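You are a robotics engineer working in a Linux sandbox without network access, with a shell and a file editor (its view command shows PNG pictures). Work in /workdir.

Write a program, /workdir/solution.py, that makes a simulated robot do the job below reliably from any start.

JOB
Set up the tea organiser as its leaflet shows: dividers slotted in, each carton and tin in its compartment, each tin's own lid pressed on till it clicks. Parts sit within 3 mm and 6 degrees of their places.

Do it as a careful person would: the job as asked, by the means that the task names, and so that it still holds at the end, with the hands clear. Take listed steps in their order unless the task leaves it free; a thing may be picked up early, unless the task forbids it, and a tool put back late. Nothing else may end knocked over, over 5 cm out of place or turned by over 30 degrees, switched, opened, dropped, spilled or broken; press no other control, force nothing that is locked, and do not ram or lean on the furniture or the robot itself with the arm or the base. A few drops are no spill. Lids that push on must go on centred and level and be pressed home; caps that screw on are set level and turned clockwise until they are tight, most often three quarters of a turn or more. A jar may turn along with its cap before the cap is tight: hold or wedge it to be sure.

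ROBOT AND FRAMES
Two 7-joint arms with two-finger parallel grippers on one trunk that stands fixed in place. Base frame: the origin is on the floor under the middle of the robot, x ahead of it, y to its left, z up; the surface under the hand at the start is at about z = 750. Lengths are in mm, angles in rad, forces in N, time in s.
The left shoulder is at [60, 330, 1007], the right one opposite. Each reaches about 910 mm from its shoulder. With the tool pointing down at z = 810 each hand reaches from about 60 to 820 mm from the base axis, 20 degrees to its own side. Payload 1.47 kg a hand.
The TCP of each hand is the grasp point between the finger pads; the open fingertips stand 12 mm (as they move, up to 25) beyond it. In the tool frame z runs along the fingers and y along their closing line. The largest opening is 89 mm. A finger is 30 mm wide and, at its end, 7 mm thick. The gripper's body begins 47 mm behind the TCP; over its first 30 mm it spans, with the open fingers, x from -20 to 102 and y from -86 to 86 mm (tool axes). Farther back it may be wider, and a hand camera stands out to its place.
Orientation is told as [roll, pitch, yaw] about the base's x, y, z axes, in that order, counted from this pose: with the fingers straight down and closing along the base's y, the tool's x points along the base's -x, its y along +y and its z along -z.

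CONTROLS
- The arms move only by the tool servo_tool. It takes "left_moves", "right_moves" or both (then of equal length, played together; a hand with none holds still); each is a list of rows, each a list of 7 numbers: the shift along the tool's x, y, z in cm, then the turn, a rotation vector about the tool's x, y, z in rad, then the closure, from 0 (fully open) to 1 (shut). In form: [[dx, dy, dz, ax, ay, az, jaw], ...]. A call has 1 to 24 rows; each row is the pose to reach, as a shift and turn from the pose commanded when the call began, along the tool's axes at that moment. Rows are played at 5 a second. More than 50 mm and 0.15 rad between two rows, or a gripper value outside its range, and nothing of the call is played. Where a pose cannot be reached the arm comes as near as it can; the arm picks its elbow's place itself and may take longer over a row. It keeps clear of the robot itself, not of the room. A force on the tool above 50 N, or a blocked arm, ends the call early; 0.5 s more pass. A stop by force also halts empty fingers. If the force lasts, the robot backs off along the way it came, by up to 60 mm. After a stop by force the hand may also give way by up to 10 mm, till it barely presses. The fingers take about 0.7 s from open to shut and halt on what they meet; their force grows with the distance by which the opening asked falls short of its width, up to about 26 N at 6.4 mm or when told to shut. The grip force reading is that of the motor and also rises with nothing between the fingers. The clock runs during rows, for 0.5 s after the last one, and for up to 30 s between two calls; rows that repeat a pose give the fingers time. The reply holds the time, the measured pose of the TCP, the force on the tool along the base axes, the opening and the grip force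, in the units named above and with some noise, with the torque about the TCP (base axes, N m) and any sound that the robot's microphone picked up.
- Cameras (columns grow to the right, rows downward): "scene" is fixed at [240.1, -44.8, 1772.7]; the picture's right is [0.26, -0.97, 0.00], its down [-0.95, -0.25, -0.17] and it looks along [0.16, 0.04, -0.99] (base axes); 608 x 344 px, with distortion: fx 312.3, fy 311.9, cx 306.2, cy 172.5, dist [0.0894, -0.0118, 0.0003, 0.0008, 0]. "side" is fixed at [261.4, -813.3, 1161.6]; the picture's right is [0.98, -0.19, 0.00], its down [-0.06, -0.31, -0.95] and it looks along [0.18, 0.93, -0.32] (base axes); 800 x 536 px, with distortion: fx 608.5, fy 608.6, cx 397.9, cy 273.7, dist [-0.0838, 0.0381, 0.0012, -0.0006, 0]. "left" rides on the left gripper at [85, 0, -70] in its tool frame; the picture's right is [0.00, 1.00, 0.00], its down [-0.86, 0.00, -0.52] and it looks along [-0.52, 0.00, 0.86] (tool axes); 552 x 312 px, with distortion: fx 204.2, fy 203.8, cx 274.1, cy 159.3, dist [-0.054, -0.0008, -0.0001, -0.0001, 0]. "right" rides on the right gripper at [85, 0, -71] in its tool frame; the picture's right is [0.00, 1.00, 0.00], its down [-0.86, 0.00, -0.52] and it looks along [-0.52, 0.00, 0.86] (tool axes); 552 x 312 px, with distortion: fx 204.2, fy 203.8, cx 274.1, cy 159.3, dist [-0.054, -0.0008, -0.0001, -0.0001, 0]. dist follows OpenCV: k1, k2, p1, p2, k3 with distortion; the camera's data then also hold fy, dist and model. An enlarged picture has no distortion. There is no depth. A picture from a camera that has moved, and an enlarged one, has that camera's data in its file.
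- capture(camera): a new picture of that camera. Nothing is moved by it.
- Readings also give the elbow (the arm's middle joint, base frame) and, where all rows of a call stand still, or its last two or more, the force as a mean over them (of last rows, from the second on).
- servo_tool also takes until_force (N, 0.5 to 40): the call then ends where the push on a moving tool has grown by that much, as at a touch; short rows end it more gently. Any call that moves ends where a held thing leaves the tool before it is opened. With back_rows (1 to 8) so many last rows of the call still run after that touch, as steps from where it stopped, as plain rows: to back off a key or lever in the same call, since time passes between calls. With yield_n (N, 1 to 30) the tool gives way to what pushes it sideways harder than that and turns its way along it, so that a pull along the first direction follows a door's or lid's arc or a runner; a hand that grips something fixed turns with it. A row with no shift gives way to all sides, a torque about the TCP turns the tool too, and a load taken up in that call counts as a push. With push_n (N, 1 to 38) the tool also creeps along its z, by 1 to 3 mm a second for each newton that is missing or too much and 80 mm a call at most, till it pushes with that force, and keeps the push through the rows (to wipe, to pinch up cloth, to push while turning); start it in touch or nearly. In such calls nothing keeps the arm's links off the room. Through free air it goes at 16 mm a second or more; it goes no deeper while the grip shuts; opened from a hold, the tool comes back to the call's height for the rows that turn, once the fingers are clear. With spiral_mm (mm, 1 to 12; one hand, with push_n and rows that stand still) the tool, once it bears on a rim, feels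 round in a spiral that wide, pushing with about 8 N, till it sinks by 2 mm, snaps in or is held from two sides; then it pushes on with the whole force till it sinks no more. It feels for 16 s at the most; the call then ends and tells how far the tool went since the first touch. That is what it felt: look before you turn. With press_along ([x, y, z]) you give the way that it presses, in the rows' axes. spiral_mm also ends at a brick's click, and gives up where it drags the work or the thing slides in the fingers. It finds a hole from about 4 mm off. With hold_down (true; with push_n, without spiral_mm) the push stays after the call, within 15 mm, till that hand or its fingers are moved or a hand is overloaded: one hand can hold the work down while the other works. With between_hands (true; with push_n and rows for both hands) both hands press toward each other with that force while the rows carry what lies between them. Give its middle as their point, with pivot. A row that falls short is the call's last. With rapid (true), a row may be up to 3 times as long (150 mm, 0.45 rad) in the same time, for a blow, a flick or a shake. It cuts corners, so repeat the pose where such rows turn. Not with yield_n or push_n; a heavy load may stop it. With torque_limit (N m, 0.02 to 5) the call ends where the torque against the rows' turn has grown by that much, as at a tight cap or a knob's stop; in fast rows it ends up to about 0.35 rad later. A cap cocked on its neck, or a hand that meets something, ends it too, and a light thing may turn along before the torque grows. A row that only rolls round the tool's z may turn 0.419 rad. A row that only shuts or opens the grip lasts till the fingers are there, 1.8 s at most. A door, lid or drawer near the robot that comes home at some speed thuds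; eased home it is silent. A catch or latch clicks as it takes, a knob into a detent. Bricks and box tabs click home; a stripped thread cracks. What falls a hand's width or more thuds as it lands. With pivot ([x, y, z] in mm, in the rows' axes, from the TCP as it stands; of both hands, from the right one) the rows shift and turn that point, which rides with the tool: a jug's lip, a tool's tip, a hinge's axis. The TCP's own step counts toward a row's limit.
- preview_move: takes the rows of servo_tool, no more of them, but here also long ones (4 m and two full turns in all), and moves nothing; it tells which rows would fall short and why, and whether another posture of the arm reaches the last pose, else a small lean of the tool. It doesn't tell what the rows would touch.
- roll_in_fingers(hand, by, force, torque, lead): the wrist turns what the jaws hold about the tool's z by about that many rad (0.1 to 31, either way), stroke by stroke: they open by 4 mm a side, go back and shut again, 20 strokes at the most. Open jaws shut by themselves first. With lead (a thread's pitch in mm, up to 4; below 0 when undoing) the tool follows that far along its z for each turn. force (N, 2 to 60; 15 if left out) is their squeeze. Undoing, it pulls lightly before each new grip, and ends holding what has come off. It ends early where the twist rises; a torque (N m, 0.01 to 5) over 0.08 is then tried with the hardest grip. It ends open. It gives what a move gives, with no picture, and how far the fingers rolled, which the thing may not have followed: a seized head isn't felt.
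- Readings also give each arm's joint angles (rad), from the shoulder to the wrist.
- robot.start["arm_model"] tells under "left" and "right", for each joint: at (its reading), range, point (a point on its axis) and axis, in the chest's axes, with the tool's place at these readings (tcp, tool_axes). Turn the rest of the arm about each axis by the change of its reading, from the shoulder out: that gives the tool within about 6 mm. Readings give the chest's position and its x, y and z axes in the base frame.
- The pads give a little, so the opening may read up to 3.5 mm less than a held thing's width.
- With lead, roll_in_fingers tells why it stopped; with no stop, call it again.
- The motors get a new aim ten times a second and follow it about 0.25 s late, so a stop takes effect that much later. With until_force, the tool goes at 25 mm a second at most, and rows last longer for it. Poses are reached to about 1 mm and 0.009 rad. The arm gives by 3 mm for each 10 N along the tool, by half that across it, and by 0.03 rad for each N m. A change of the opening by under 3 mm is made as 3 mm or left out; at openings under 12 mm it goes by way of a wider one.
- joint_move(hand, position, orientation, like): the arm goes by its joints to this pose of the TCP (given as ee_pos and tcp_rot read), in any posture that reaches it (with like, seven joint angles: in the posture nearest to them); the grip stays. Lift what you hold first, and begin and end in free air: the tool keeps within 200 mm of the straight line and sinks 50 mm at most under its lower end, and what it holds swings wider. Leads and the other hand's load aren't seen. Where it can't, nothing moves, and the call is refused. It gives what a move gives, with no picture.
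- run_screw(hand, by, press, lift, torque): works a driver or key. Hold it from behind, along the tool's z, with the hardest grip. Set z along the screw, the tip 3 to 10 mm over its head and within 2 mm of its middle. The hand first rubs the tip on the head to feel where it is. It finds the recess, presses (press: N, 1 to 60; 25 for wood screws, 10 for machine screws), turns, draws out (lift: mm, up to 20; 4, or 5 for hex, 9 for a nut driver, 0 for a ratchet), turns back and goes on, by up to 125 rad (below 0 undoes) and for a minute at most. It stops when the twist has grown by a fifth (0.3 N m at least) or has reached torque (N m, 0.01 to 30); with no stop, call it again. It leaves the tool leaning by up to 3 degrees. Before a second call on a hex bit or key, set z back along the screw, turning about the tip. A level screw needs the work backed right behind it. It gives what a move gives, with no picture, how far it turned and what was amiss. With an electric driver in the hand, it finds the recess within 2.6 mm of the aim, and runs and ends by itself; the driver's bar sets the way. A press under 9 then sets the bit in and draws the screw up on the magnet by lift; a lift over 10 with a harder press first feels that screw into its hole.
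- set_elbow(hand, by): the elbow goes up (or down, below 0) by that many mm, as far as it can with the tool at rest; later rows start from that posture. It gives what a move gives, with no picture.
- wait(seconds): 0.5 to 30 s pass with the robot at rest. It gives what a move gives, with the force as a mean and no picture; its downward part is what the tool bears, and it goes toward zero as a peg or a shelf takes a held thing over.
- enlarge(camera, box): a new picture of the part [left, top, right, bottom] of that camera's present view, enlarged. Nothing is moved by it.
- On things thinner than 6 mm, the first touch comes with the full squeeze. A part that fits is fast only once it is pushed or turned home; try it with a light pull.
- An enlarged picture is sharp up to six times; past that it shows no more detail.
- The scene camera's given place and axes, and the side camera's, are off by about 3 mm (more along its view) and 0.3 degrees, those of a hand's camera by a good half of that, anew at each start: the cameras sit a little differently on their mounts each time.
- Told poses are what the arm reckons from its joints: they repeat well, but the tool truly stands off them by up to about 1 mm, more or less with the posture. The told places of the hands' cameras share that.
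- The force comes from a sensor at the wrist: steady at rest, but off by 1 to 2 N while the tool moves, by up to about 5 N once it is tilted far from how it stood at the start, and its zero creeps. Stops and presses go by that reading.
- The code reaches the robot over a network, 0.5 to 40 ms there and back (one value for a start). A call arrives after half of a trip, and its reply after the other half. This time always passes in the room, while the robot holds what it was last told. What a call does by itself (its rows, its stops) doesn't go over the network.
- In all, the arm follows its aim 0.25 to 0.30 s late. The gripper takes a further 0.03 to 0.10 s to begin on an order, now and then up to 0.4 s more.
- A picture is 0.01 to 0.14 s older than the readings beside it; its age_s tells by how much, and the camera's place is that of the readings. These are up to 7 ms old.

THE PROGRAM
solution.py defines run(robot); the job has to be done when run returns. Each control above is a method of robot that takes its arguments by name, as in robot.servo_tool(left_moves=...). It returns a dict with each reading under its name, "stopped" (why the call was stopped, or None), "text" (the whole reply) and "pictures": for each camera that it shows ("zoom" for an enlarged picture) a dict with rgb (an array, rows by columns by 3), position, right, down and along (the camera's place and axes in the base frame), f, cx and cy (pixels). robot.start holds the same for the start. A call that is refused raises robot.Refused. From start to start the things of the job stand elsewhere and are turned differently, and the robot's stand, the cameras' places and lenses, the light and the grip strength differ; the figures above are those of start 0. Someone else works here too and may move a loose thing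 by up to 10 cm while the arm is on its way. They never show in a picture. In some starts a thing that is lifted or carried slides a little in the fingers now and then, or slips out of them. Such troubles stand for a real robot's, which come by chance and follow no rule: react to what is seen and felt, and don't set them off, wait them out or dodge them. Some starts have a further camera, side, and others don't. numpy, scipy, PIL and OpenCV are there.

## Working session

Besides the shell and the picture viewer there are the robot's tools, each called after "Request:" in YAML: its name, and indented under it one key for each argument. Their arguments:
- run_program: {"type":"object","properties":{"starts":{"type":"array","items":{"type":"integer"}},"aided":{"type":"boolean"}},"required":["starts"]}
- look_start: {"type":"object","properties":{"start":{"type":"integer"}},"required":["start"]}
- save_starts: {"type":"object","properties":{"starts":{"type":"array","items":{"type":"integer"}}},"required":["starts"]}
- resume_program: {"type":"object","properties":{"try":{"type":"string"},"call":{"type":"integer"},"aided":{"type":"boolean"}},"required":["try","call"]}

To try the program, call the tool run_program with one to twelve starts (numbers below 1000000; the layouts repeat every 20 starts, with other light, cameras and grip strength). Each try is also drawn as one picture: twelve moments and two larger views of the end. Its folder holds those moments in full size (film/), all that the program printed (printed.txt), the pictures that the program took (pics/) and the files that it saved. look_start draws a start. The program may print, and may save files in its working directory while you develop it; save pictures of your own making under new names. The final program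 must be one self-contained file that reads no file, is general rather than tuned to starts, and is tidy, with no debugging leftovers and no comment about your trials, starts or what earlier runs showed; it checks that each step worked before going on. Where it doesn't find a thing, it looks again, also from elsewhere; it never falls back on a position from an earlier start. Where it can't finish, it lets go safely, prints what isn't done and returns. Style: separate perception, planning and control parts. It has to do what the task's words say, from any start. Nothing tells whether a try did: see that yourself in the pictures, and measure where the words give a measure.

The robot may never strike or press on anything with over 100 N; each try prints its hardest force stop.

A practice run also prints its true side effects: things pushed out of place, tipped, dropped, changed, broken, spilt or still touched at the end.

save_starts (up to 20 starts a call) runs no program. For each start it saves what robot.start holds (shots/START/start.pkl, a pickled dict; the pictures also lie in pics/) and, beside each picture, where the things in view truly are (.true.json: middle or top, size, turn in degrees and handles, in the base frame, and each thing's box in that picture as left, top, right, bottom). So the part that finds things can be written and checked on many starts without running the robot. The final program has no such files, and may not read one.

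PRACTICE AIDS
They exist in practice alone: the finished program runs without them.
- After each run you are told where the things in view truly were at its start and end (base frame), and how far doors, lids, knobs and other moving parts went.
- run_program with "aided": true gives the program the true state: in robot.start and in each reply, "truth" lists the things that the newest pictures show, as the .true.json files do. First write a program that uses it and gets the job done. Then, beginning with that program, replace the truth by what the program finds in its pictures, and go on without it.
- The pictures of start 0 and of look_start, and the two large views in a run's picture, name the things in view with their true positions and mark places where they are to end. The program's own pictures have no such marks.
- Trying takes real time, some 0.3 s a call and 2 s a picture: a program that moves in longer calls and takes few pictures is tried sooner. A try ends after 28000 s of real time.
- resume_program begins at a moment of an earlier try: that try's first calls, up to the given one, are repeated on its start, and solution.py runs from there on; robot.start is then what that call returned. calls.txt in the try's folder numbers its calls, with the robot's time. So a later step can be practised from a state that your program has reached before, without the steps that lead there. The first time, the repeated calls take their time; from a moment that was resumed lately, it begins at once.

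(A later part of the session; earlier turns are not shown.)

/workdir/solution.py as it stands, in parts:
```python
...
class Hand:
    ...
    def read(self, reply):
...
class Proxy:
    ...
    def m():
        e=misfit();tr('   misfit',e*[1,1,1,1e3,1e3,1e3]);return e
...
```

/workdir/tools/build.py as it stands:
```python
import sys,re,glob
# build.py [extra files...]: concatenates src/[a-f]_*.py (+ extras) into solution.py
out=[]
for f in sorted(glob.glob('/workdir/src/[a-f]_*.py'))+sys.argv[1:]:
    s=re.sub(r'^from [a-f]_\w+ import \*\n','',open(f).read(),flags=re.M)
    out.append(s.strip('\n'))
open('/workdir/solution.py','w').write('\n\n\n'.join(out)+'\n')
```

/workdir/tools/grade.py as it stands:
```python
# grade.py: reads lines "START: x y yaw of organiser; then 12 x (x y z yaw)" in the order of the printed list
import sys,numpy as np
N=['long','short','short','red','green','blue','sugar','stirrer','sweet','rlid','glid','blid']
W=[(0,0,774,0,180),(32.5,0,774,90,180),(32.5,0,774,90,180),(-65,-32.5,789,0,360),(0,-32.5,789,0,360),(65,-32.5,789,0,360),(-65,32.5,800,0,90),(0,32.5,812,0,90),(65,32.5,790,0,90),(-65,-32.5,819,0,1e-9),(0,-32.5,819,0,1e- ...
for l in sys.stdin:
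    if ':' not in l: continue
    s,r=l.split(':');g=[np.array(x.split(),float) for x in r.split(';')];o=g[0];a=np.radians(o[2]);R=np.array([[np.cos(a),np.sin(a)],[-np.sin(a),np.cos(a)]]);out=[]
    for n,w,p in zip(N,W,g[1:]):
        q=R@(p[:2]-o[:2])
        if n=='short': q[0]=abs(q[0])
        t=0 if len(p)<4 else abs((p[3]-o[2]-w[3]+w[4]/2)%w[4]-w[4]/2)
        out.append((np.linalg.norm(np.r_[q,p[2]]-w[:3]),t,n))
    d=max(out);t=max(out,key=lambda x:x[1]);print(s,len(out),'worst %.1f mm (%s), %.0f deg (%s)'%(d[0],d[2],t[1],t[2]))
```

```bash
cd /workdir && python3 tools/build.py && md5sum solution.py && rm -rf /tmp/src_v16 && cp -r src /tmp/src_v16 && cp solution.py /tmp/solution_final_v16.py && wc -l solution.py && echo "long lines: $(awk 'length>110' solution.py | wc -l)" && grep -n "print(\|open(\|truth\|pickle\|CTX\|patch_contrast" solution.py; python3 - <<'EOF'
import ast,re
s=open('/workdir/solution.py').read();t=ast.parse(s)
names=[n.name for n in ast.walk(t) if isinstance(n,(ast.FunctionDef,ast.ClassDef))]
names+=[x.id for n in t.body if isinstance(n,ast.Assign) for g in n.targets for x in ast.walk(g) if isinstance(x,ast.Name)]
names+=[a.asname or a.name for n in t.body if isinstance(n,(ast.Import,ast.ImportFrom)) for a in n.names]
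print('unused:',[n for n in set(names) if not n.startswith('__') and n!='run' and len(re.findall(r'\b'+n+r'\b',s))<2])
import importlib.util
sp=importlib.util.spec_from_file_location('s','/workdir/solution.py');m=importlib.util.module_from_spec(sp);import sys;sys.modules['s']=m;sp.loader.exec_module(m);print('imports ok',m.run)
EOF
diff /tmp/solution_final_v15.py solution.py; tail -12 solution.py
```

```text
be58f4908963a5720f0033d418056dfd  solution.py
2420 solution.py
long lines: 0
2419:        print(f'Stopped ({setback}). Not done: {", ".join(left) or "the last check"}.')
unused: []
imports ok <function run at 0x7fcee2699f80>
181c181
< LABEL_SPAN = 1.15             # a tin's label reaches so far to either side of the tin's front
---
> LABEL_SPAN = 1.16             # a tin's label reaches so far to either side of the tin's front
1088,1096d1087
< def patch_contrast(view, patch, surround, solids):
<     """How much each column of points in the patch differs in hue from its column in the surround."""
<     points = np.concatenate([patch, surround], axis=1)
<     seen = view.sees(points.reshape(-1, 3), solids).reshape(points.shape[:2]).all(axis=1)
<     tones = view.sample(view.cached('raw', view.raw_tone), view.project(points))[..., :2]
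<     inside, outside = np.split(tones, [patch.shape[1]], axis=1)
<     return np.linalg.norm(inside.mean(axis=1) - outside.mean(axis=1), axis=1), seen
< 
< 
1098,1100c1089,1091
<     """How clearly a name plate stands out on the organiser's front wall; 0 if none sees that wall."""
<     patch = grid(np.arange(-20, 21, 4.0), [-70.8], [14, 21, 28]).reshape(1, -1, 3)
<     surround = grid([-70, -60, -50, 50, 60, 70], [-70.8], [14, 21, 28]).reshape(1, -1, 3)
---
>     """How clearly a name plate stands out in hue on the organiser's front wall; 0 if none sees that wall."""
>     plate, wall = (pose @ grid(along, [-70.8], [14, 21, 28]).reshape(-1, 3)
>                    for along in (np.arange(-20, 21, 4.0), [-70, -60, -50, 50, 60, 70]))
1103,1106c1094,1098
<         ray = pose.inverse() @ view.camera.p - patch[0].mean(axis=0)
<         contrast, seen = patch_contrast(view, pose @ patch, pose @ surround, solids)
<         if seen[0] and -ray[1] > 0.15 * np.linalg.norm(ray):
<             contrasts.append(contrast[0])
---
>         ray = view.camera.p - plate.mean(axis=0)
>         if -ray @ pose.R[:, 1] > 0.15 * np.linalg.norm(ray) and view.sees(np.r_[plate, wall], solids).all():
>             tones = view.cached('raw', view.raw_tone)
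>             on, beside = (view.sample(tones, view.project(spots)).mean(axis=0) for spots in (plate, wall))
>             contrasts.append(np.linalg.norm((on - beside)[:2]))
1110,1121c1102,1128
< def read_label(pose, views, solids):
<     """The likeliest yaw at which a tin's label is its front, and whether the views settle it."""
<     count = 240
<     outward = circle(1, 0, count)
<     evidence = np.zeros(count)
<     for view, bands in product(views, ([(26.5, 27.5), (19, 21)], [(44.5, 45.5), (51, 53)])):
<         patch, surround = (pose.p + 26.0 * outward[:, None] + np.outer(levels, UP) for levels in bands)
<         toward = (view.camera.p - pose.p) * (1, 1, 0)
<         contrast, seen = patch_contrast(view, patch, surround, solids)
<         facing = outward @ toward > 0.72 * np.linalg.norm(toward)
<         evidence += (ramp(contrast, 0.08, 0.2) - 0.5) * (seen & facing)
<     angles = np.arange(count) * 2 * np.pi / count
---
> def label_contrast(view, foot, solids):
>     """For each degree round a tin, how much its wall at the label's height stands out from the wall below
>     and above.  It is nan where something may be in the way."""
>     levels = np.r_[16, 18, 20, 27:46:2, 51, 53]
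>     points = foot + 26.0 * circle(1, 0, 360)[:, None] + np.outer(levels, UP)
>     seen = view.sees(points.reshape(-1, 3), [solid.placed(Pose(), 1.5) for solid in solids])
>     below, band, above = np.split(np.log(view.sample(view.rgb, view.project(points)) + 100), [3, -2], axis=1)
>     share = ramp(levels[3:-2, None], 18, 52)
>     plain = (1 - share) * below.mean(axis=1, keepdims=True) + share * above.mean(axis=1, keepdims=True)
>     contrast = np.linalg.norm(band - plain, axis=2).mean(axis=1)
>     return np.where(seen.reshape(360, -1).all(axis=1), contrast, np.nan)
> 
> 
> def read_label(sightings, solids):
>     """The likeliest yaw at which a tin's label is its front, and whether an end of it, seen head-on,
>     settles that.  Each sighting is a view, with the place of the tin's foot as that view shows it."""
>     angles = np.radians(np.arange(360))
>     rays = np.array([view.camera.p - foot for view, foot in sightings])
>     askew = abs(wrap(angles - np.arctan2(rays[:, 1], rays[:, 0])[:, None]))
>     contrasts = np.array([label_contrast(view, foot, solids) for view, foot in sightings])
>     before, after = (np.mean([np.roll(contrasts, way * k, axis=1) for k in range(1, 7)], axis=0)
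>                      for way in (1, -1))
>     steps = np.nan_to_num([after - 2 * before, before - 2 * after]) * (askew < 0.5)
>     if steps.max() > 0.1:
>         end, _, degree = np.unravel_index(steps.argmax(), steps.shape)
>         return angles[degree] + (LABEL_SPAN, -LABEL_SPAN)[end] + np.pi / 2, True
>     evidence = np.nansum((ramp(contrasts, 0.04, 0.09) - 0.5) * (askew < 0.77), axis=0)
1123,1125c1130
<     middle = np.angle(np.exp(1j * angles[scores > scores.max() - 0.7]).sum())
<     rivals = abs(wrap(angles - middle)) > 0.12
<     return middle + np.pi / 2, scores.max() > scores[rivals].max() + 2.5
---
>     return np.angle(np.exp(1j * angles[scores > scores.max() - 0.5]).sum()) + np.pi / 2, False
2076c2081
<         views = []
---
>         sightings = []
2078,2080c2083,2086
<             views.append(self.watch(hand, tin))
<             yaw, certain = read_label(tin.pose, views, self.scene.solids(tin))
<             tin.pose, tin.label_read = Pose.level(*tin.pose.p, yaw), certain or len(views) > 4
---
>             view = self.watch(hand, tin)
>             sightings.append((view, tin.pose.p))
>             yaw, certain = read_label(sightings, self.scene.solids(tin))
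>             tin.pose, tin.label_read = Pose.level(*tin.pose.p, yaw), certain or len(sightings) > 5
2082c2088
<                 rays = [(view.camera.p - tin.pose.p)[:2] for view in views]
---
>                 rays = [(view.camera.p - foot)[:2] for view, foot in sightings]
                    self.let_go(hand)
                hand.park()


def run(robot):
    job = Job(robot)
    try:
        job.work()
    except Setback as setback:
        left = [part.name for step in job.scene.steps for part in step if not part.done]
        print(f'Stopped ({setback}). Not done: {", ".join(left) or "the last check"}.')
    job.stand_back()
```

Request:
run_program:
  starts: [123,124,125,126,127,128]

```text
start 123: the program ran to its end; ended at 788 s after 488 calls; force stops 0; side effects: none; picture: runs/064_start123/film.png
truly, at the start (base frame, mm): tea organiser middle [451.0, 6.0, 771.0], turned -89.0 degrees; long divider middle [333.0, 0.0, 772.0], turned -86.0 degrees; short divider middle [263.0, -5.0, 772.0], turned -86.0 degrees; short divider middle [298.0, -3.0, 772.0], turned -86.0 degrees; red tea tin middle [360.0, -234.0, 783.0], turned -143.0 degrees; green tea tin middle [262.0, -174.0, 783.0], turned -96.0 degrees; blue tea tin middle [456.0, -212.0, 783.0], turned 134.0 degrees; sugar carton middle [459.0, 225.0, 794.0], turned -96.0 degrees; stirrer carton middle [586.0, 187.0, 806.0], turned -79.0 degrees; sweetener carton middle [310.0, 191.0, 784.0], turned 6.0 degrees; red tin lid middle [546.0, -263.0, 755.0], turned 92.0 degrees; green tin lid middle [607.0, -115.0, 755.0], turned -42.0 degrees; blue tin lid middle [599.0, 101.0, 755.0], turned 156.0 degrees; large paper cup middle [293.0, 340.0, 796.0], turned -43.0 degrees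; medium paper cup middle [453.0, 315.0, 789.0], turned -70.0 degrees; small paper cup middle [560.0, 290.0, 780.0], turned 98.0 degrees
truly, at the end (base frame, mm): tea organiser middle [451.0, 6.0, 771.0], turned -89.0 degrees; long divider middle [452.0, 6.0, 774.0], turned -89.0 degrees; short divider middle [452.0, -26.0, 774.0], turned -179.0 degrees; short divider middle [451.0, 38.0, 774.0], turned 1.0 degrees; red tea tin middle [419.0, 72.0, 789.0], turned -91.0 degrees; green tea tin middle [420.0, 7.0, 789.0], turned -89.0 degrees; blue tea tin middle [419.0, -60.0, 789.0], turned -89.0 degrees; sugar carton middle [484.0, 71.0, 800.0], turned -89.0 degrees; stirrer carton middle [485.0, 5.0, 812.0], turned -89.0 degrees; sweetener carton middle [484.0, -59.0, 790.0], turned 1.0 degrees; red tin lid middle [419.0, 72.0, 819.0], turned 130.0 degrees; green tin lid middle [420.0, 7.0, 819.0], turned -9.0 degrees; blue tin lid middle [419.0, -60.0, 819.0], turned 135.0 degrees; medium paper cup middle [413.0, 410.0, 789.0], turned -43.0 degrees; small paper cup middle [288.0, 460.0, 780.0], turned -43.0 degrees; large paper cup middle [293.0, 340.0, 796.0], turned -43.0 degrees

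start 124: the program ran to its end; ended at 804 s after 498 calls; force stops 0; side effects: none; picture: runs/064_start124/film.png
truly, at the start (base frame, mm): tea organiser middle [503.0, -50.0, 771.0], turned -90.0 degrees; long divider middle [367.0, -78.0, 772.0], turned -97.0 degrees; short divider middle [298.0, -69.0, 772.0], turned -97.0 degrees; short divider middle [332.0, -74.0, 772.0], turned -97.0 degrees; red tea tin middle [443.0, -235.0, 783.0], turned -85.0 degrees; green tea tin middle [367.0, -257.0, 783.0], turned 167.0 degrees; blue tea tin middle [558.0, -206.0, 783.0], turned -10.0 degrees; sugar carton middle [334.0, 86.0, 794.0], turned -142.0 degrees; stirrer carton middle [529.0, 141.0, 806.0], turned 87.0 degrees; sweetener carton middle [325.0, 179.0, 784.0], turned -127.0 degrees; red tin lid middle [609.0, 122.0, 755.0], turned 167.0 degrees; green tin lid middle [597.0, -296.0, 755.0], turned -38.0 degrees; blue tin lid middle [431.0, 149.0, 755.0], turned -167.0 degrees; divider stand middle [332.0, -74.0, 757.0], turned -97.0 degrees; large paper cup middle [343.0, 290.0, 796.0], turned -43.0 degrees; medium paper cup middle [503.0, 265.0, 789.0], turned -70.0 degrees
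truly, at the end (base frame, mm): tea organiser middle [504.0, -49.0, 771.0], turned -90.0 degrees; long divider middle [504.0, -49.0, 774.0], turned -90.0 degrees; short divider middle [504.0, -81.0, 774.0], turned -180.0 degrees; short divider middle [504.0, -16.0, 774.0], turned -180.0 degrees; red tea tin middle [471.0, 16.0, 789.0], turned -90.0 degrees; green tea tin middle [472.0, -49.0, 789.0], turned -90.0 degrees; blue tea tin middle [472.0, -114.0, 789.0], turned -89.0 degrees; sugar carton middle [537.0, 15.0, 800.0], turned -90.0 degrees; stirrer carton middle [536.0, -50.0, 812.0], turned 90.0 degrees; sweetener carton middle [536.0, -114.0, 790.0], turned -180.0 degrees; red tin lid middle [471.0, 16.0, 819.0], turned 165.0 degrees; green tin lid middle [472.0, -49.0, 819.0], turned -9.0 degrees; blue tin lid middle [472.0, -114.0, 819.0], turned 171.0 degrees; small paper cup middle [338.0, 410.0, 780.0], turned -43.0 degrees; large paper cup middle [343.0, 545.0, 783.0], turned 47.0 degrees; large paper cup middle [343.0, 290.0, 796.0], turned -43.0 degrees

start 125: the program ran to its end; ended at 706 s after 445 calls; force stops 0; side effects: none; picture: runs/064_start125/film.png
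truly, at the start (base frame, mm): tea organiser middle [438.0, 8.0, 771.0], turned -83.0 degrees; long divider middle [320.0, -71.0, 772.0], turned -90.0 degrees; short divider middle [250.0, -72.0, 772.0], turned -90.0 degrees; short divider middle [285.0, -71.0, 772.0], turned -90.0 degrees; red tea tin middle [393.0, -162.0, 783.0], turned -34.0 degrees; green tea tin middle [261.0, -205.0, 783.0], turned -130.0 degrees; blue tea tin middle [494.0, -212.0, 783.0], turned -25.0 degrees; sugar carton middle [512.0, 201.0, 794.0], turned -80.0 degrees; stirrer carton middle [587.0, 105.0, 806.0], turned 39.0 degrees; sweetener carton middle [329.0, 211.0, 784.0], turned 38.0 degrees; red tin lid middle [611.0, -88.0, 755.0], turned -65.0 degrees; green tin lid middle [604.0, -210.0, 755.0], turned -14.0 degrees; blue tin lid middle [587.0, 6.0, 755.0], turned 2.0 degrees; medium paper cup middle [453.0, 315.0, 789.0], turned -70.0 degrees; small paper cup middle [560.0, 290.0, 780.0], turned 98.0 degrees; large paper cup middle [533.0, 390.0, 796.0], turned 98.0 degrees
truly, at the end (base frame, mm): tea organiser middle [438.0, 9.0, 771.0], turned -83.0 degrees; long divider middle [438.0, 9.0, 774.0], turned -83.0 degrees; short divider middle [442.0, -23.0, 774.0], turned -173.0 degrees; short divider middle [434.0, 41.0, 774.0], turned -173.0 degrees; red tea tin middle [397.0, 70.0, 789.0], turned -83.0 degrees; green tea tin middle [406.0, 6.0, 789.0], turned -83.0 degrees; blue tea tin middle [412.0, -60.0, 789.0], turned -83.0 degrees; sugar carton middle [462.0, 77.0, 800.0], turned -83.0 degrees; stirrer carton middle [471.0, 12.0, 812.0], turned 7.0 degrees; sweetener carton middle [477.0, -53.0, 790.0], turned 7.0 degrees; red tin lid middle [397.0,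 70.0, 819.0], turned -39.0 degrees; green tin lid middle [406.0, 6.0, 819.0], turned 15.0 degrees; blue tin lid middle [412.0, -60.0, 819.0], turned -13.0 degrees; medium paper cup middle [413.0, 410.0, 789.0], turned -43.0 degrees; small paper cup middle [288.0, 460.0, 780.0], turned -43.0 degrees; large paper cup middle [293.0, 340.0, 796.0], turned -43.0 degrees

start 126: the program ran to its end; ended at 799 s after 492 calls; force stops 0; side effects: none; picture: runs/064_start126/film.png
truly, at the start (base frame, mm): tea organiser middle [518.0, -39.0, 771.0], turned -90.0 degrees; long divider middle [368.0, -3.0, 772.0], turned -76.0 degrees; short divider middle [301.0, -20.0, 772.0], turned -76.0 degrees; short divider middle [335.0, -12.0, 772.0], turned -76.0 degrees; red tea tin middle [406.0, -203.0, 783.0], turned -61.0 degrees; green tea tin middle [302.0, -221.0, 783.0], turned -90.0 degrees; blue tea tin middle [524.0, -234.0, 783.0], turned -178.0 degrees; sugar carton middle [451.0, 147.0, 794.0], turned -56.0 degrees; stirrer carton middle [650.0, -81.0, 806.0], turned 123.0 degrees; sweetener carton middle [362.0, 151.0, 784.0], turned 171.0 degrees; red tin lid middle [654.0, 41.0, 755.0], turned 97.0 degrees; green tin lid middle [607.0, -230.0, 755.0], turned 83.0 degrees; blue tin lid middle [559.0, 122.0, 755.0], turned -155.0 degrees; large paper cup middle [343.0, 290.0, 796.0], turned -43.0 degrees; medium paper cup middle [503.0, 265.0, 789.0], turned -70.0 degrees; medium paper cup middle [463.0, 360.0, 789.0], turned -43.0 degrees
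truly, at the end (base frame, mm): tea organiser middle [519.0, -39.0, 771.0], turned -90.0 degrees; long divider middle [520.0, -38.0, 774.0], turned -90.0 degrees; short divider middle [520.0, -71.0, 774.0], turned 180.0 degrees; short divider middle [520.0, -6.0, 774.0], turned 0.0 degrees; red tea tin middle [489.0, 27.0, 789.0], turned -90.0 degrees; green tea tin middle [487.0, -39.0, 789.0], turned -90.0 degrees; blue tea tin middle [487.0, -104.0, 789.0], turned -91.0 degrees; sugar carton middle [552.0, 26.0, 800.0], turned -90.0 degrees; stirrer carton middle [552.0, -39.0, 812.0], turned 90.0 degrees; sweetener carton middle [552.0, -104.0, 790.0], turned 180.0 degrees; red tin lid middle [489.0, 27.0, 819.0], turned 90.0 degrees; green tin lid middle [487.0, -39.0, 819.0], turned 105.0 degrees; blue tin lid middle [487.0, -104.0, 819.0], turned 169.0 degrees; small paper cup middle [338.0, 410.0, 780.0], turned -43.0 degrees; large paper cup middle [343.0, 545.0, 783.0], turned 47.0 degrees; large paper cup middle [343.0, 290.0, 796.0], turned -43.0 degrees

start 127: the program ran to its end; ended at 726 s after 463 calls; force stops 0; side effects: none; picture: runs/064_start127/film.png
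truly, at the start (base frame, mm): tea organiser middle [536.0, -36.0, 771.0], turned -98.0 degrees; long divider middle [414.0, 21.0, 772.0], turned -93.0 degrees; short divider middle [344.0, 25.0, 772.0], turned -93.0 degrees; short divider middle [379.0, 23.0, 772.0], turned -93.0 degrees; red tea tin middle [459.0, -199.0, 783.0], turned -9.0 degrees; green tea tin middle [373.0, -177.0, 783.0], turned -72.0 degrees; blue tea tin middle [697.0, -250.0, 783.0], turned 23.0 degrees; sugar carton middle [695.0, 130.0, 794.0], turned 142.0 degrees; stirrer carton middle [613.0, 123.0, 806.0], turned -92.0 degrees; sweetener carton middle [377.0, 231.0, 784.0], turned 61.0 degrees; red tin lid middle [511.0, 139.0, 755.0], turned -141.0 degrees; green tin lid middle [706.0, -83.0, 755.0], turned -82.0 degrees; blue tin lid middle [679.0, -5.0, 755.0], turned -89.0 degrees; large paper cup middle [393.0, 340.0, 796.0], turned -43.0 degrees; medium paper cup middle [553.0, 315.0, 789.0], turned -70.0 degrees; divider stand middle [379.0, 23.0, 757.0], turned -93.0 degrees
truly, at the end (base frame, mm): tea organiser middle [536.0, -36.0, 771.0], turned -99.0 degrees; long divider middle [536.0, -36.0, 774.0], turned -99.0 degrees; short divider middle [531.0, -68.0, 774.0], turned -9.0 degrees; short divider middle [541.0, -4.0, 774.0], turned -9.0 degrees; red tea tin middle [514.0, 34.0, 789.0], turned -99.0 degrees; green tea tin middle [504.0, -32.0, 789.0], turned -99.0 degrees; blue tea tin middle [494.0, -96.0, 789.0], turned -98.0 degrees; sugar carton middle [577.0, 23.0, 800.0], turned 81.0 degrees; stirrer carton middle [569.0, -41.0, 812.0], turned -98.0 degrees; sweetener carton middle [559.0, -105.0, 790.0], turned 82.0 degrees; red tin lid middle [514.0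, 34.0, 819.0], turned -157.0 degrees; green tin lid middle [504.0, -32.0, 819.0], turned -30.0 degrees; blue tin lid middle [494.0, -96.0, 819.0], turned 135.0 degrees; small paper cup middle [388.0, 460.0, 780.0], turned -43.0 degrees; large paper cup middle [393.0, 340.0, 796.0], turned -43.0 degrees; large paper cup middle [393.0, 595.0, 783.0], turned 47.0 degrees

start 128: the program ran to its end; ended at 736 s after 471 calls; force stops 0; side effects: none; picture: runs/064_start128/film.png
truly, at the start (base frame, mm): tea organiser middle [448.0, 51.0, 771.0], turned -89.0 degrees; long divider middle [329.0, 63.0, 772.0], turned -87.0 degrees; short divider middle [259.0, 60.0, 772.0], turned -87.0 degrees; short divider middle [294.0, 61.0, 772.0], turned -87.0 degrees; red tea tin middle [666.0, -169.0, 783.0], turned -76.0 degrees; green tea tin middle [325.0, -89.0, 783.0], turned -174.0 degrees; blue tea tin middle [455.0, -115.0, 783.0], turned -17.0 degrees; sugar carton middle [439.0, 215.0, 794.0], turned -91.0 degrees; stirrer carton middle [330.0, 232.0, 806.0], turned -144.0 degrees; sweetener carton middle [241.0, 268.0, 784.0], turned -3.0 degrees; red tin lid middle [576.0, 215.0, 755.0], turned -13.0 degrees; green tin lid middle [573.0, -122.0, 755.0], turned 61.0 degrees; blue tin lid middle [594.0, 10.0, 755.0], turned 171.0 degrees; small paper cup middle [560.0, 340.0, 780.0], turned 98.0 degrees; large paper cup middle [533.0, 440.0, 796.0], turned 98.0 degrees; medium paper cup middle [453.0, 365.0, 789.0], turned -70.0 degrees
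truly, at the end (base frame, mm): tea organiser middle [448.0, 51.0, 771.0], turned -90.0 degrees; long divider middle [448.0, 51.0, 774.0], turned -90.0 degrees; short divider middle [448.0, 18.0, 774.0], turned 0.0 degrees; short divider middle [448.0, 83.0, 774.0], turned 0.0 degrees; red tea tin middle [415.0, 116.0, 789.0], turned -91.0 degrees; green tea tin middle [416.0, 50.0, 789.0], turned -90.0 degrees; blue tea tin middle [416.0, -16.0, 789.0], turned -90.0 degrees; sugar carton middle [481.0, 115.0, 800.0], turned -90.0 degrees; stirrer carton middle [481.0, 50.0, 812.0], turned 180.0 degrees; sweetener carton middle [481.0, -14.0, 790.0], turned 0.0 degrees; red tin lid middle [415.0, 116.0, 819.0], turned -29.0 degrees; green tin lid middle [416.0, 50.0, 819.0], turned 83.0 degrees; blue tin lid middle [416.0, -16.0, 819.0], turned 155.0 degrees; large paper cup middle [293.0, 390.0, 796.0], turned -43.0 degrees; medium paper cup middle [413.0, 460.0, 789.0], turned -43.0 degrees; small paper cup middle [288.0, 510.0, 780.0], turned -43.0 degrees
truly, parts that move: pizza box right front ear turns from 90 (shut) to 0 (open) degrees: -0 at the start, -0 to -0 on the way, -0 at the end
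```

Request:
run_program:
  starts: [129,130,131,132,133,134]

```text
start 129: the program ran to its end; ended at 727 s after 459 calls; force stops 0; side effects: none; picture: runs/065_start129/film.png
truly, at the start (base frame, mm): tea organiser middle [453.0, -50.0, 771.0], turned -90.0 degrees; long divider middle [326.0, -33.0, 772.0], turned -81.0 degrees; short divider middle [257.0, -44.0, 772.0], turned -81.0 degrees; short divider middle [292.0, -39.0, 772.0], turned -81.0 degrees; red tea tin middle [374.0, -227.0, 783.0], turned -176.0 degrees; green tea tin middle [283.0, -243.0, 783.0], turned 164.0 degrees; blue tea tin middle [466.0, -216.0, 783.0], turned -145.0 degrees; sugar carton middle [464.0, 158.0, 794.0], turned 28.0 degrees; stirrer carton middle [305.0, 120.0, 806.0], turned -156.0 degrees; sweetener carton middle [613.0, 136.0, 784.0], turned 135.0 degrees; red tin lid middle [580.0, -86.0, 755.0], turned -60.0 degrees; green tin lid middle [573.0, -302.0, 755.0], turned -84.0 degrees; blue tin lid middle [599.0, -186.0, 755.0], turned 16.0 degrees; medium paper cup middle [453.0, 265.0, 789.0], turned -70.0 degrees; pizza square middle [545.0, -406.0, 769.0], turned -86.0 degrees; small paper cup middle [560.0, 240.0, 780.0], turned 98.0 degrees
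truly, at the end (base frame, mm): tea organiser middle [453.0, -49.0, 771.0], turned -90.0 degrees; long divider middle [454.0, -49.0, 774.0], turned -90.0 degrees; short divider middle [454.0, -82.0, 774.0], turned -180.0 degrees; short divider middle [453.0, -17.0, 774.0], turned -180.0 degrees; red tea tin middle [421.0, 15.0, 789.0], turned -90.0 degrees; green tea tin middle [422.0, -50.0, 789.0], turned -90.0 degrees; blue tea tin middle [422.0, -114.0, 789.0], turned -90.0 degrees; sugar carton middle [486.0, 15.0, 800.0], turned 0.0 degrees; stirrer carton middle [485.0, -50.0, 812.0], turned 180.0 degrees; sweetener carton middle [485.0, -114.0, 790.0], turned 90.0 degrees; red tin lid middle [421.0, 15.0, 819.0], turned -90.0 degrees; green tin lid middle [422.0, -50.0, 819.0], turned -46.0 degrees; blue tin lid middle [422.0, -114.0, 819.0], turned 31.0 degrees; small paper cup middle [288.0, 410.0, 780.0], turned -43.0 degrees; medium paper cup middle [413.0, 360.0, 789.0], turned -43.0 degrees; large paper cup middle [293.0, 545.0, 783.0], turned 47.0 degrees

start 130: the program ran to its end; ended at 695 s after 451 calls; force stops 0; side effects: none; picture: runs/065_start130/film.png
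truly, at the start (base frame, mm): tea organiser middle [503.0, 50.0, 771.0], turned -90.0 degrees; long divider middle [381.0, 78.0, 772.0], turned -99.0 degrees; short divider middle [312.0, 89.0, 772.0], turned -99.0 degrees; short divider middle [347.0, 84.0, 772.0], turned -99.0 degrees; red tea tin middle [406.0, -118.0, 783.0], turned 38.0 degrees; green tea tin middle [541.0, -114.0, 783.0], turned -104.0 degrees; blue tea tin middle [531.0, -202.0, 783.0], turned 140.0 degrees; sugar carton middle [645.0, 257.0, 794.0], turned 103.0 degrees; stirrer carton middle [545.0, 235.0, 806.0], turned -66.0 degrees; sweetener carton middle [329.0, 227.0, 784.0], turned -179.0 degrees; red tin lid middle [637.0, 140.0, 755.0], turned -92.0 degrees; green tin lid middle [668.0, -169.0, 755.0], turned -110.0 degrees; blue tin lid middle [630.0, 58.0, 755.0], turned 71.0 degrees; large paper cup middle [343.0, 390.0, 796.0], turned -43.0 degrees; pizza square middle [595.0, -306.0, 769.0], turned -86.0 degrees; medium paper cup middle [503.0, 365.0, 789.0], turned -70.0 degrees
truly, at the end (base frame, mm): tea organiser middle [504.0, 51.0, 771.0], turned -90.0 degrees; long divider middle [504.0, 51.0, 774.0], turned -90.0 degrees; short divider middle [503.0, 18.0, 774.0], turned -180.0 degrees; short divider middle [504.0, 83.0, 774.0], turned 0.0 degrees; red tea tin middle [471.0, 116.0, 789.0], turned -90.0 degrees; green tea tin middle [472.0, 51.0, 789.0], turned -90.0 degrees; blue tea tin middle [471.0, -14.0, 789.0], turned -90.0 degrees; sugar carton middle [536.0, 115.0, 800.0], turned 90.0 degrees; stirrer carton middle [536.0, 50.0, 812.0], turned -90.0 degrees; sweetener carton middle [536.0, -14.0, 790.0], turned 180.0 degrees; red tin lid middle [471.0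, 116.0, 819.0], turned -92.0 degrees; green tin lid middle [472.0, 51.0, 819.0], turned -80.0 degrees; blue tin lid middle [471.0, -14.0, 819.0], turned 109.0 degrees; large paper cup middle [343.0, 390.0, 796.0], turned -43.0 degrees; small paper cup middle [338.0, 510.0, 780.0], turned -43.0 degrees; medium paper cup middle [463.0, 460.0, 789.0], turned -43.0 degrees
truly, parts that move: pizza box right front ear turns from 90 (shut) to 0 (open) degrees: -0 at the start, -0 to -0 on the way, -0 at the end

start 131: the program ran to its end; ended at 881 s after 537 calls; force stops 0; side effects: none; picture: runs/065_start131/film.png
truly, at the start (base frame, mm): tea organiser middle [565.0, 52.0, 771.0], turned -89.0 degrees; long divider middle [438.0, 60.0, 772.0], turned -92.0 degrees; short divider middle [368.0, 63.0, 772.0], turned -92.0 degrees; short divider middle [403.0, 61.0, 772.0], turned -92.0 degrees; red tea tin middle [461.0, -110.0, 783.0], turned -94.0 degrees; green tea tin middle [371.0, -134.0, 783.0], turned -111.0 degrees; blue tea tin middle [558.0, -128.0, 783.0], turned -139.0 degrees; sugar carton middle [471.0, 214.0, 794.0], turned -31.0 degrees; stirrer carton middle [578.0, 225.0, 806.0], turned -144.0 degrees; sweetener carton middle [374.0, 254.0, 784.0], turned 9.0 degrees; red tin lid middle [718.0, -1.0, 755.0], turned -59.0 degrees; green tin lid middle [682.0, -128.0, 755.0], turned -74.0 degrees; blue tin lid middle [709.0, 242.0, 755.0], turned 28.0 degrees; large paper cup middle [393.0, 390.0, 796.0], turned -43.0 degrees; divider stand middle [403.0, 61.0, 757.0], turned -92.0 degrees; medium paper cup middle [553.0, 365.0, 789.0], turned -70.0 degrees
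truly, at the end (base frame, mm): tea organiser middle [565.0, 51.0, 771.0], turned -89.0 degrees; long divider middle [566.0, 51.0, 774.0], turned -89.0 degrees; short divider middle [566.0, 19.0, 774.0], turned 1.0 degrees; short divider middle [565.0, 83.0, 774.0], turned 1.0 degrees; red tea tin middle [533.0, 117.0, 789.0], turned -90.0 degrees; green tea tin middle [533.0, 51.0, 789.0], turned -88.0 degrees; blue tea tin middle [534.0, -15.0, 789.0], turned -89.0 degrees; sugar carton middle [597.0, 116.0, 800.0], turned 1.0 degrees; stirrer carton middle [597.0, 51.0, 812.0], turned -178.0 degrees; sweetener carton middle [598.0, -13.0, 790.0], turned 1.0 degrees; red tin lid middle [533.0, 117.0, 821.0], turned 41.0 degrees; green tin lid middle [533.0, 51.0, 819.0], turned -61.0 degrees; blue tin lid middle [534.0, -15.0, 821.0], turned 0.0 degrees; large paper cup middle [393.0, 390.0, 796.0], turned -43.0 degrees; small paper cup middle [388.0, 510.0, 780.0], turned -43.0 degrees; medium paper cup middle [513.0, 460.0, 789.0], turned -43.0 degrees
truly, parts that move: pizza box right front ear turns from 90 (shut) to 0 (open) degrees: -0 at the start, -0 to -0 on the way, -0 at the end

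start 132: the program ran to its end; ended at 701 s after 439 calls; force stops 0; side effects: none; picture: runs/065_start132/film.png
truly, at the start (base frame, mm): tea organiser middle [439.0, -66.0, 771.0], turned 91.0 degrees; long divider middle [317.0, -30.0, 772.0], turned -97.0 degrees; short divider middle [247.0, -22.0, 772.0], turned -97.0 degrees; short divider middle [282.0, -26.0, 772.0], turned -97.0 degrees; red tea tin middle [317.0, -297.0, 783.0], turned 66.0 degrees; green tea tin middle [314.0, -187.0, 783.0], turned -52.0 degrees; blue tea tin middle [430.0, -251.0, 783.0], turned -102.0 degrees; sugar carton middle [584.0, 101.0, 794.0], turned -119.0 degrees; stirrer carton middle [497.0, 141.0, 806.0], turned -74.0 degrees; sweetener carton middle [373.0, 151.0, 784.0], turned -135.0 degrees; red tin lid middle [585.0, -131.0, 755.0], turned -95.0 degrees; green tin lid middle [558.0, -223.0, 755.0], turned 63.0 degrees; blue tin lid middle [600.0, 15.0, 755.0], turned -11.0 degrees; medium paper cup middle [453.0, 265.0, 789.0], turned -70.0 degrees; small paper cup middle [560.0, 240.0, 780.0], turned 98.0 degrees; large paper cup middle [293.0, 290.0, 796.0], turned -43.0 degrees
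truly, at the end (base frame, mm): tea organiser middle [440.0, -66.0, 771.0], turned 91.0 degrees; long divider middle [440.0, -65.0, 774.0], turned -89.0 degrees; short divider middle [440.0, -33.0, 774.0], turned -179.0 degrees; short divider middle [440.0, -98.0, 774.0], turned -179.0 degrees; red tea tin middle [472.0, -131.0, 789.0], turned 91.0 degrees; green tea tin middle [472.0, -65.0, 789.0], turned 91.0 degrees; blue tea tin middle [472.0, 0.0, 789.0], turned 95.0 degrees; sugar carton middle [408.0, -131.0, 800.0], turned -179.0 degrees; stirrer carton middle [408.0, -67.0, 812.0], turned -89.0 degrees; sweetener carton middle [407.0, -2.0, 790.0], turned -179.0 degrees; red tin lid middle [472.0, -131.0, 819.0], turned -87.0 degrees; green tin lid middle [472.0, -65.0, 819.0], turned 85.0 degrees; blue tin lid middle [472.0, 0.0, 819.0], turned -17.0 degrees; small paper cup middle [288.0, 410.0, 780.0], turned -43.0 degrees; medium paper cup middle [413.0, 360.0, 789.0], turned -43.0 degrees; large paper cup middle [293.0, 545.0, 783.0], turned 47.0 degrees

start 133: the program ran to its end; ended at 789 s after 478 calls; force stops 0; side effects: none; picture: runs/065_start133/film.png
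truly, at the start (base frame, mm): tea organiser middle [448.0, -8.0, 771.0], turned 94.0 degrees; long divider middle [329.0, 48.0, 772.0], turned -81.0 degrees; short divider middle [260.0, 37.0, 772.0], turned -81.0 degrees; short divider middle [295.0, 43.0, 772.0], turned -81.0 degrees; red tea tin middle [379.0, -184.0, 783.0], turned -84.0 degrees; green tea tin middle [254.0, -122.0, 783.0], turned -93.0 degrees; blue tea tin middle [471.0, -187.0, 783.0], turned -93.0 degrees; sugar carton middle [539.0, 190.0, 794.0], turned -107.0 degrees; stirrer carton middle [589.0, 103.0, 806.0], turned -64.0 degrees; sweetener carton middle [425.0, 170.0, 784.0], turned -20.0 degrees; red tin lid middle [588.0, -155.0, 755.0], turned -4.0 degrees; green tin lid middle [579.0, -248.0, 755.0], turned 110.0 degrees; blue tin lid middle [584.0, -14.0, 755.0], turned 66.0 degrees; medium paper cup middle [453.0, 315.0, 789.0], turned -70.0 degrees; large paper cup middle [293.0, 340.0, 796.0], turned -43.0 degrees; small paper cup middle [560.0, 290.0, 780.0], turned 98.0 degrees
truly, at the end (base frame, mm): tea organiser middle [448.0, -9.0, 771.0], turned 94.0 degrees; long divider middle [448.0, -8.0, 774.0], turned -86.0 degrees; short divider middle [446.0, 24.0, 774.0], turned 4.0 degrees; short divider middle [451.0, -41.0, 774.0], turned 4.0 degrees; red tea tin middle [486.0, -70.0, 789.0], turned 95.0 degrees; green tea tin middle [479.0, -6.0, 789.0], turned 94.0 degrees; blue tea tin middle [475.0, 58.0, 789.0], turned 95.0 degrees; sugar carton middle [421.0, -76.0, 800.0], turned -175.0 degrees; stirrer carton middle [416.0, -12.0, 812.0], turned -85.0 degrees; sweetener carton middle [410.0, 53.0, 790.0], turned 4.0 degrees; red tin lid middle [486.0,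 -70.0, 819.0], turned 7.0 degrees; green tin lid middle [479.0, -6.0, 819.0], turned 103.0 degrees; blue tin lid middle [475.0, 58.0, 819.0], turned 62.0 degrees; medium paper cup middle [413.0, 410.0, 789.0], turned -43.0 degrees; small paper cup middle [288.0, 460.0, 780.0], turned -43.0 degrees; large paper cup middle [293.0, 340.0, 796.0], turned -43.0 degrees

start 134: the program ran to its end; ended at 683 s after 439 calls; force stops 0; side effects: none; picture: runs/065_start134/film.png
truly, at the start (base frame, mm): tea organiser middle [553.0, 50.0, 771.0], turned -90.0 degrees; long divider middle [409.0, 51.0, 772.0], turned -98.0 degrees; short divider middle [340.0, 61.0, 772.0], turned -98.0 degrees; short divider middle [374.0, 56.0, 772.0], turned -98.0 degrees; red tea tin middle [462.0, -110.0, 783.0], turned -59.0 degrees; green tea tin middle [363.0, -199.0, 783.0], turned -85.0 degrees; blue tea tin middle [369.0, -106.0, 783.0], turned -90.0 degrees; sugar carton middle [486.0, 247.0, 794.0], turned 121.0 degrees; stirrer carton middle [575.0, 203.0, 806.0], turned -161.0 degrees; sweetener carton middle [374.0, 254.0, 784.0], turned -49.0 degrees; red tin lid middle [643.0, -140.0, 755.0], turned -21.0 degrees; green tin lid middle [675.0, 114.0, 755.0], turned -91.0 degrees; blue tin lid middle [686.0, 212.0, 755.0], turned 134.0 degrees; large paper cup middle [393.0, 390.0, 796.0], turned -43.0 degrees; divider stand middle [374.0, 56.0, 757.0], turned -98.0 degrees; medium paper cup middle [553.0, 365.0, 789.0], turned -70.0 degrees
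truly, at the end (base frame, mm): tea organiser middle [554.0, 50.0, 771.0], turned -90.0 degrees; long divider middle [554.0, 50.0, 774.0], turned -90.0 degrees; short divider middle [555.0, 17.0, 774.0], turned 0.0 degrees; short divider middle [554.0, 82.0, 774.0], turned 0.0 degrees; red tea tin middle [521.0, 115.0, 789.0], turned -90.0 degrees; green tea tin middle [522.0, 49.0, 789.0], turned -89.0 degrees; blue tea tin middle [522.0, -15.0, 789.0], turned -89.0 degrees; sugar carton middle [586.0, 116.0, 800.0], turned 91.0 degrees; stirrer carton middle [586.0, 50.0, 812.0], turned -180.0 degrees; sweetener carton middle [586.0, -16.0, 790.0], turned -90.0 degrees; red tin lid middle [521.0, 115.0, 819.0], turned 2.0 degrees; green tin lid middle [522.0, 49.0, 819.0], turned -105.0 degrees; blue tin lid middle [522.0, -15.0, 819.0], turned 105.0 degrees; large paper cup middle [393.0, 390.0, 796.0], turned -43.0 degrees; small paper cup middle [388.0, 510.0, 780.0], turned -43.0 degrees; medium paper cup middle [513.0, 460.0, 789.0], turned -43.0 degrees
truly, parts that move: pizza box right front ear turns from 90 (shut) to 0 (open) degrees: -0 at the start, -0 to -0 on the way, -0 at the end
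```

```bash
cd /workdir && python3 tools/grade.py <<'EOF'
123: 451 6 -89; 452 6 774 -89; 452 -26 774 -179; 451 38 774 1; 419 72 789 -91; 420 7 789 -89; 419 -60 789 -89; 484 71 800 -89; 485 5 812 -89; 484 -59 790 1; 419 72 819; 420 7 819; 419 -60 819
124: 504 -49 -90; 504 -49 774 -90; 504 -81 774 -180; 504 -16 774 -180; 471 16 789 -90; 472 -49 789 -90; 472 -114 789 -89; 537 15 800 -90; 536 -50 812 90; 536 -114 790 -180; 471 16 819; 472 -49 819; 472 -114 819
125: 438 9 -83; 438 9 774 -83; 442 -23 774 -173; 434 41 774 -173; 397 70 789 -83; 406 6 789 -83; 412 -60 789 -83; 462 77 800 -83; 471 12 812 7; 477 -53 790 7; 397 70 819; 406 6 819; 412 -60 819
126: 519 -39 -90; 520 -38 774 -90; 520 -71 774 180; 520 -6 774 0; 489 27 789 -90; 487 -39 789 -90; 487 -104 789 -91; 552 26 800 -90; 552 -39 812 90; 552 -104 790 180; 489 27 819; 487 -39 819; 487 -104 819
127: 536 -36 -99; 536 -36 774 -99; 531 -68 774 -9; 541 -4 774 -9; 514 34 789 -99; 504 -32 789 -99; 494 -96 789 -98; 577 23 800 81; 569 -41 812 -98; 559 -105 790 82; 514 34 819; 504 -32 819; 494 -96 819
128: 448 51 -90; 448 51 774 -90; 448 18 774 0; 448 83 774 0; 415 116 789 -91; 416 50 789 -90; 416 -16 789 -90; 481 115 800 -90; 481 50 812 180; 481 -14 790 0; 415 116 819; 416 50 819; 416 -16 819
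129: 453 -49 -90; 454 -49 774 -90; 454 -82 774 -180; 453 -17 774 -180; 421 15 789 -90; 422 -50 789 -90; 422 -114 789 -90; 486 15 800 0; 485 -50 812 180; 485 -114 790 90; 421 15 819; 422 -50 819; 422 -114 819
130: 504 51 -90; 504 51 774 -90; 503 18 774 -180; 504 83 774 0; 471 116 789 -90; 472 51 789 -90; 471 -14 789 -90; 536 115 800 90; 536 50 812 -90; 536 -14 790 180; 471 116 819; 472 51 819; 471 -14 819
131: 565 51 -89; 566 51 774 -89; 566 19 774 1; 565 83 774 1; 533 117 789 -90; 533 51 789 -88; 534 -15 789 -89; 597 116 800 1; 597 51 812 -178; 598 -13 790 1; 533 117 821; 533 51 819; 534 -15 821
132: 440 -66 91; 440 -65 774 -89; 440 -33 774 -179; 440 -98 774 -179; 472 -131 789 91; 472 -65 789 91; 472 0 789 95; 408 -131 800 -179; 408 -67 812 -89; 407 -2 790 -179; 472 -131 819; 472 -65 819; 472 0 819
133: 448 -9 94; 448 -8 774 -86; 446 24 774 4; 451 -41 774 4; 486 -70 789 95; 479 -6 789 94; 475 58 789 95; 421 -76 800 -175; 416 -12 812 -85; 410 53 790 4; 486 -70 819; 479 -6 819; 475 58 819
134: 554 50 -90; 554 50 774 -90; 555 17 774 0; 554 82 774 0; 521 115 789 -90; 522 49 789 -89; 522 -15 789 -89; 586 116 800 91; 586 50 812 -180; 586 -16 790 -90; 521 115 819; 522 49 819; 522 -15 819
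EOF
for d in runs/064_* runs/065_*; do echo "$d: $(cat $d/printed.txt)"; done; awk '$1>=330' runs/065_start131/calls.txt | awk '{printf "%s:%s:%s ", $1,$2,substr($4,1,1)}'; echo; sed -n '/def read(/,/def look/p' src/e_control.py; sed -n '/def lower/,$p' src/e_control.py
```

```text
123 12 worst 2.3 mm (red), 2 deg (red)
124 12 worst 1.1 mm (sugar), 1 deg (blue)
125 12 worst 1.9 mm (sweet), 0 deg (long)
126 12 worst 2.7 mm (rlid), 1 deg (blue)
127 12 worst 1.3 mm (sugar), 1 deg (blue)
128 12 worst 2.1 mm (blue), 1 deg (red)
129 12 worst 1.8 mm (green), 0 deg (long)
130 12 worst 1.1 mm (stirrer), 0 deg (long)
131 12 worst 3.0 mm (rlid), 1 deg (red)
132 12 worst 1.7 mm (rlid), 4 deg (blue)
133 12 worst 1.9 mm (red), 1 deg (red)
134 12 worst 1.1 mm (sweet), 1 deg (green)
runs/064_start123: 
runs/064_start124: 
runs/064_start125: 
runs/064_start126: 
runs/064_start127: 
runs/064_start128: 
runs/065_start129: 
runs/065_start130: 
runs/065_start131: 
runs/065_start132: 
runs/065_start133: 
runs/065_start134: 
330:532.9:s 331:532.9:e 332:534.6:s 333:536.2:s 334:541.6:s 335:543.1:s 336:543.1:e 337:543.8:e 338:545.1:s 339:548.0:s 340:548.0:e 341:548.6:e 342:550.0:s 343:550.0:e 344:552.2:s 345:554.9:s 346:556.0:s 347:557.3:s 348:558.6:s 349:558.6:e 350:558.9:e 351:561.9:j 352:562.0:e 353:565.7:j 354:565.7:e 355:570.9:j 356:571.0:e 357:572.2:s 358:576.7:s 359:576.7:e 360:578.0:s 361:579.5:s 362:581.2:s 363:583.5:s 364:584.9:s 365:586.0:s 366:587.1:s 367:589.7:j 368:589.7:e 369:592.9:j 370:592.9:e 371:595.8:j 372:595.8:e 373:607.7:j 374:607.7:e 375:611.6:j 376:611.6:e 377:616.6:j 378:616.6:e 379:617.9:s 380:622.4:s 381:622.4:e 382:623.6:s 383:625.2:s 384:626.8:s 385:630.8:s 386:630.8:e 387:631.3:e 388:632.7:s 389:634.9:s 390:634.9:e 391:635.5:e 392:637.7:s 393:640.4:s 394:641.5:s 395:642.8:s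 396:644.1:s 397:644.1:e 398:644.3:e 399:645.4:s 400:648.6:j 401:648.6:e 402:651.6:j 403:651.6:e 404:654.8:j 405:654.8:e 406:660.2:j 407:660.2:e 408:661.6:s 409:668.4:s 410:668.4:e 411:670.2:s 412:671.5:s 413:673.8:j 414:673.8:e 415:676.9:j 416:676.9:e 417:679.9:j 418:680.0:e 419:692.8:j 420:692.8:e 421:694.2:s 422:701.0:s 423:701.0:e 424:702.5:s 425:704.2:s 426:709.5:s 427:710.4:s 428:710.5:e 429:710.5:e 430:710.7:e 431:711.9:s 432:712.0:e 433:717.4:s 434:718.9:s 435:721.0:s 436:722.1:s 437:723.1:s 438:724.4:s 439:725.3:s 440:727.0:s 441:730.0:s 442:731.4:s 443:732.9:s 444:732.9:e 445:733.1:e 446:737.9:j 447:737.9:e 448:739.2:s 449:745.8:s 450:745.8:e 451:747.0:s 452:748.3:s 453:749.4:s 454:755.1:s 455:756.8:s 456:756.8:e 457:756.9:e 458:757.0:e 459:758.3:s 460:758.3:e 461:759.5:s 462:759.6:e 463:765.0:s 464:766.7:s 465:768.8:s 466:770.0:s 467:770.9:s 468:772.2:s 469:773.3:s 470:775.0:s 471:778.2:s 472:779.5:s 473:781.0:s 474:781.0:e 475:781.3:e 476:784.7:j 477:791.0:j 478:791.0:e 479:792.4:s 480:799.2:s 481:799.2:e 482:800.6:s 483:801.7:s 484:807.0:s 485:809.5:s 486:809.5:e 487:809.6:e 488:809.7:e 489:810.9:s 490:810.9:e 491:812.1:s 492:812.1:e 493:817.6:s 494:819.1:s 495:821.2:s 496:822.3:s 497:823.2:s 498:824.5:s 499:825.5:s 500:827.2:s 501:830.1:s 502:831.6:s 503:833.1:s 504:833.1:e 505:833.3:e 506:834.4:s 507:835.8:j 508:835.8:e 509:838.6:j 510:838.6:e 511:841.9:j 512:841.9:e 513:848.9:j 514:848.9:e 515:849.0:e 516:850.5:s 517:854.6:s 518:854.6:e 519:855.8:s 520:857.4:s 521:859.0:s 522:860.1:s 523:860.9:s 524:863.5:s 525:864.7:s 526:866.0:s 527:867.1:s 528:867.1:e 529:867.2:e 530:868.2:s 531:871.3:j 532:871.3:e 533:874.1:j 534:874.1:e 535:877.4:j 536:877.4:e 537:880.8:j 
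    def read(self, reply):
        def value(key):
            return np.array(reply[f'{self.name}_{key}'], float)

        axes = Rotation.from_euler('xyz', value('tcp_rot')).as_matrix() @ POINTING_DOWN
        self.pose, self.width = Pose(value('ee_pos'), axes), float(value('grip_width'))
        self.wrench = np.r_[value('contact_force'), value('moment')]
        self.clicked |= 'snap' in reply.get('text', '')

    def feel(self):
        """The force and the torque on the tool at rest, as a mean, counted from the last tare."""
        readings = []
        for _ in range(3):
            self.read(self.robot.wait(seconds=0.5))
            readings.append(self.wrench)
        self.check_load()
        return np.mean(readings, axis=0) - self.zero

    def tare(self):
        self.zero = self.zero + self.feel()

    @property
    def holding(self):
        return self.part is not None and self.width > self.least_width

    def check_load(self):
        if self.part and not self.holding:
            raise Setback('it slipped out of the fingers')

    def near(self, pose, tolerance=2.0):
        return np.abs(pose.twist_to(self.pose) * [1, 1, 1, 100, 100, 100]).max() < tolerance

    def bulk(self):
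        """Points all through the hand and over what it holds, in the tool frame."""
        points = hand_points(self.width)
        return np.vstack([points, self.load @ self.part.shape.points]) if self.part else points

    def look(self, points=None, at_load=False):
    def lower(self, height, speed=None, force=4.0):
        """Goes straight down to the height, or till it touches.  Returns whether it touched."""
        return self.follow([self.aim.at_height(height)], speed, until_force=force)

    def sink(self, height):
        """Goes slowly down to about the height, past light touches that give way.
        Where the load binds, the tool turns about the load's middle the way that the torque drives it."""
        self.tare()
        pivot = Pose(self.load @ self.part.shape.middle)
        for _ in range(8):
            before = self.pose.p[2]
            self.lower(height - 2.0, 7)
            if self.pose.p[2] < height + 2.0:
                return
            torque = self.feel()[3:] @ self.pose.R[:, 1]
            if abs(torque) > 0.07:
                self.move(self.aim @ pivot @ Pose(R=turn([0, 0.02 * np.sign(torque), 0])) @ pivot.inverse())
            elif self.pose.p[2] > before - 0.7:
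                return

    def lift_free(self):
        """Lifts the load a little, and sets it back if more comes up with it.  Returns whether it is free."""
        start = self.aim
        self.move(start.shifted(8 * UP))
        free = self.feel()[2] > -1.5
        if not free:
            self.move(start)
        return free

    def push(self, force):
        """Presses down with the force and lets up again.  Under load the arm springs away from its
        shoulder, which would drag the work along, so it aims toward the shoulder by as much."""
        outward = turn(UP * self.arm.bearing(self.aim.p))[:, 0]
        self.follow([self.aim.shifted(-30 * (UP + 0.3 * outward))], 12, until_force=force)

    def drag(self, height, shift):
        """Bears lightly on what the shut fingers meet at about the height, and draws it along."""
        self.set_opening(0)
        if not self.lower(height + 8):
            self.lower(height - 6, 8, 3.0)
        if abs(self.pose.p[2] - height) < 5:
            bearing = self.aim.shifted(-4 * UP)
            self.follow([bearing, *[bearing.shifted(shift)] * 2], 30)

    # ---- Gripping -----------------------------------------------------------------------

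    def set_opening(self, opening):
        self.opening = float(np.clip(opening, 0, FULL_OPENING))
        self.follow([self.aim] * 2)

    def grasp(self, part, pose, plan):
        """Comes along the tool's axis at the part, which is at the pose, and closes on it."""
        goal, start = pose @ plan.grip, self.aim
        self.steer(lambda: self.pose.twist_to(goal) * (1, 1, 0, 1, 1, 1), 0.6)
        left = self.pose.twist_to(goal)[2]
        touched = self.follow([self.aim.backed(-left)], until_force=4.0)
        if self.pose.twist_to(goal)[2] > 3.0:
            self.move(start)
            raise Setback('the fingers did not get to it')
        if touched:
            self.move(self.aim.backed(0.8))
        load = self.pose.inverse() @ pose
        self.set_opening(0)
        if not -3.5 < self.width - plan.width < 2.5 or self.width < 1.0:
            self.set_opening(plan.opening)
            self.move(start)
            raise Setback('the fingers did not close on it')
        self.part, self.load, self.least_width = part, load, self.width / 2

    def release(self, width, gap=RELEASE_GAP):
        """Opens the fingers by the gap beyond the width.  Returns where the part then should be."""
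        pose = self.pose @ self.load
        self.part, self.load = None, None
        self.set_opening(max(width + 2 * gap, 14))
        return pose
```

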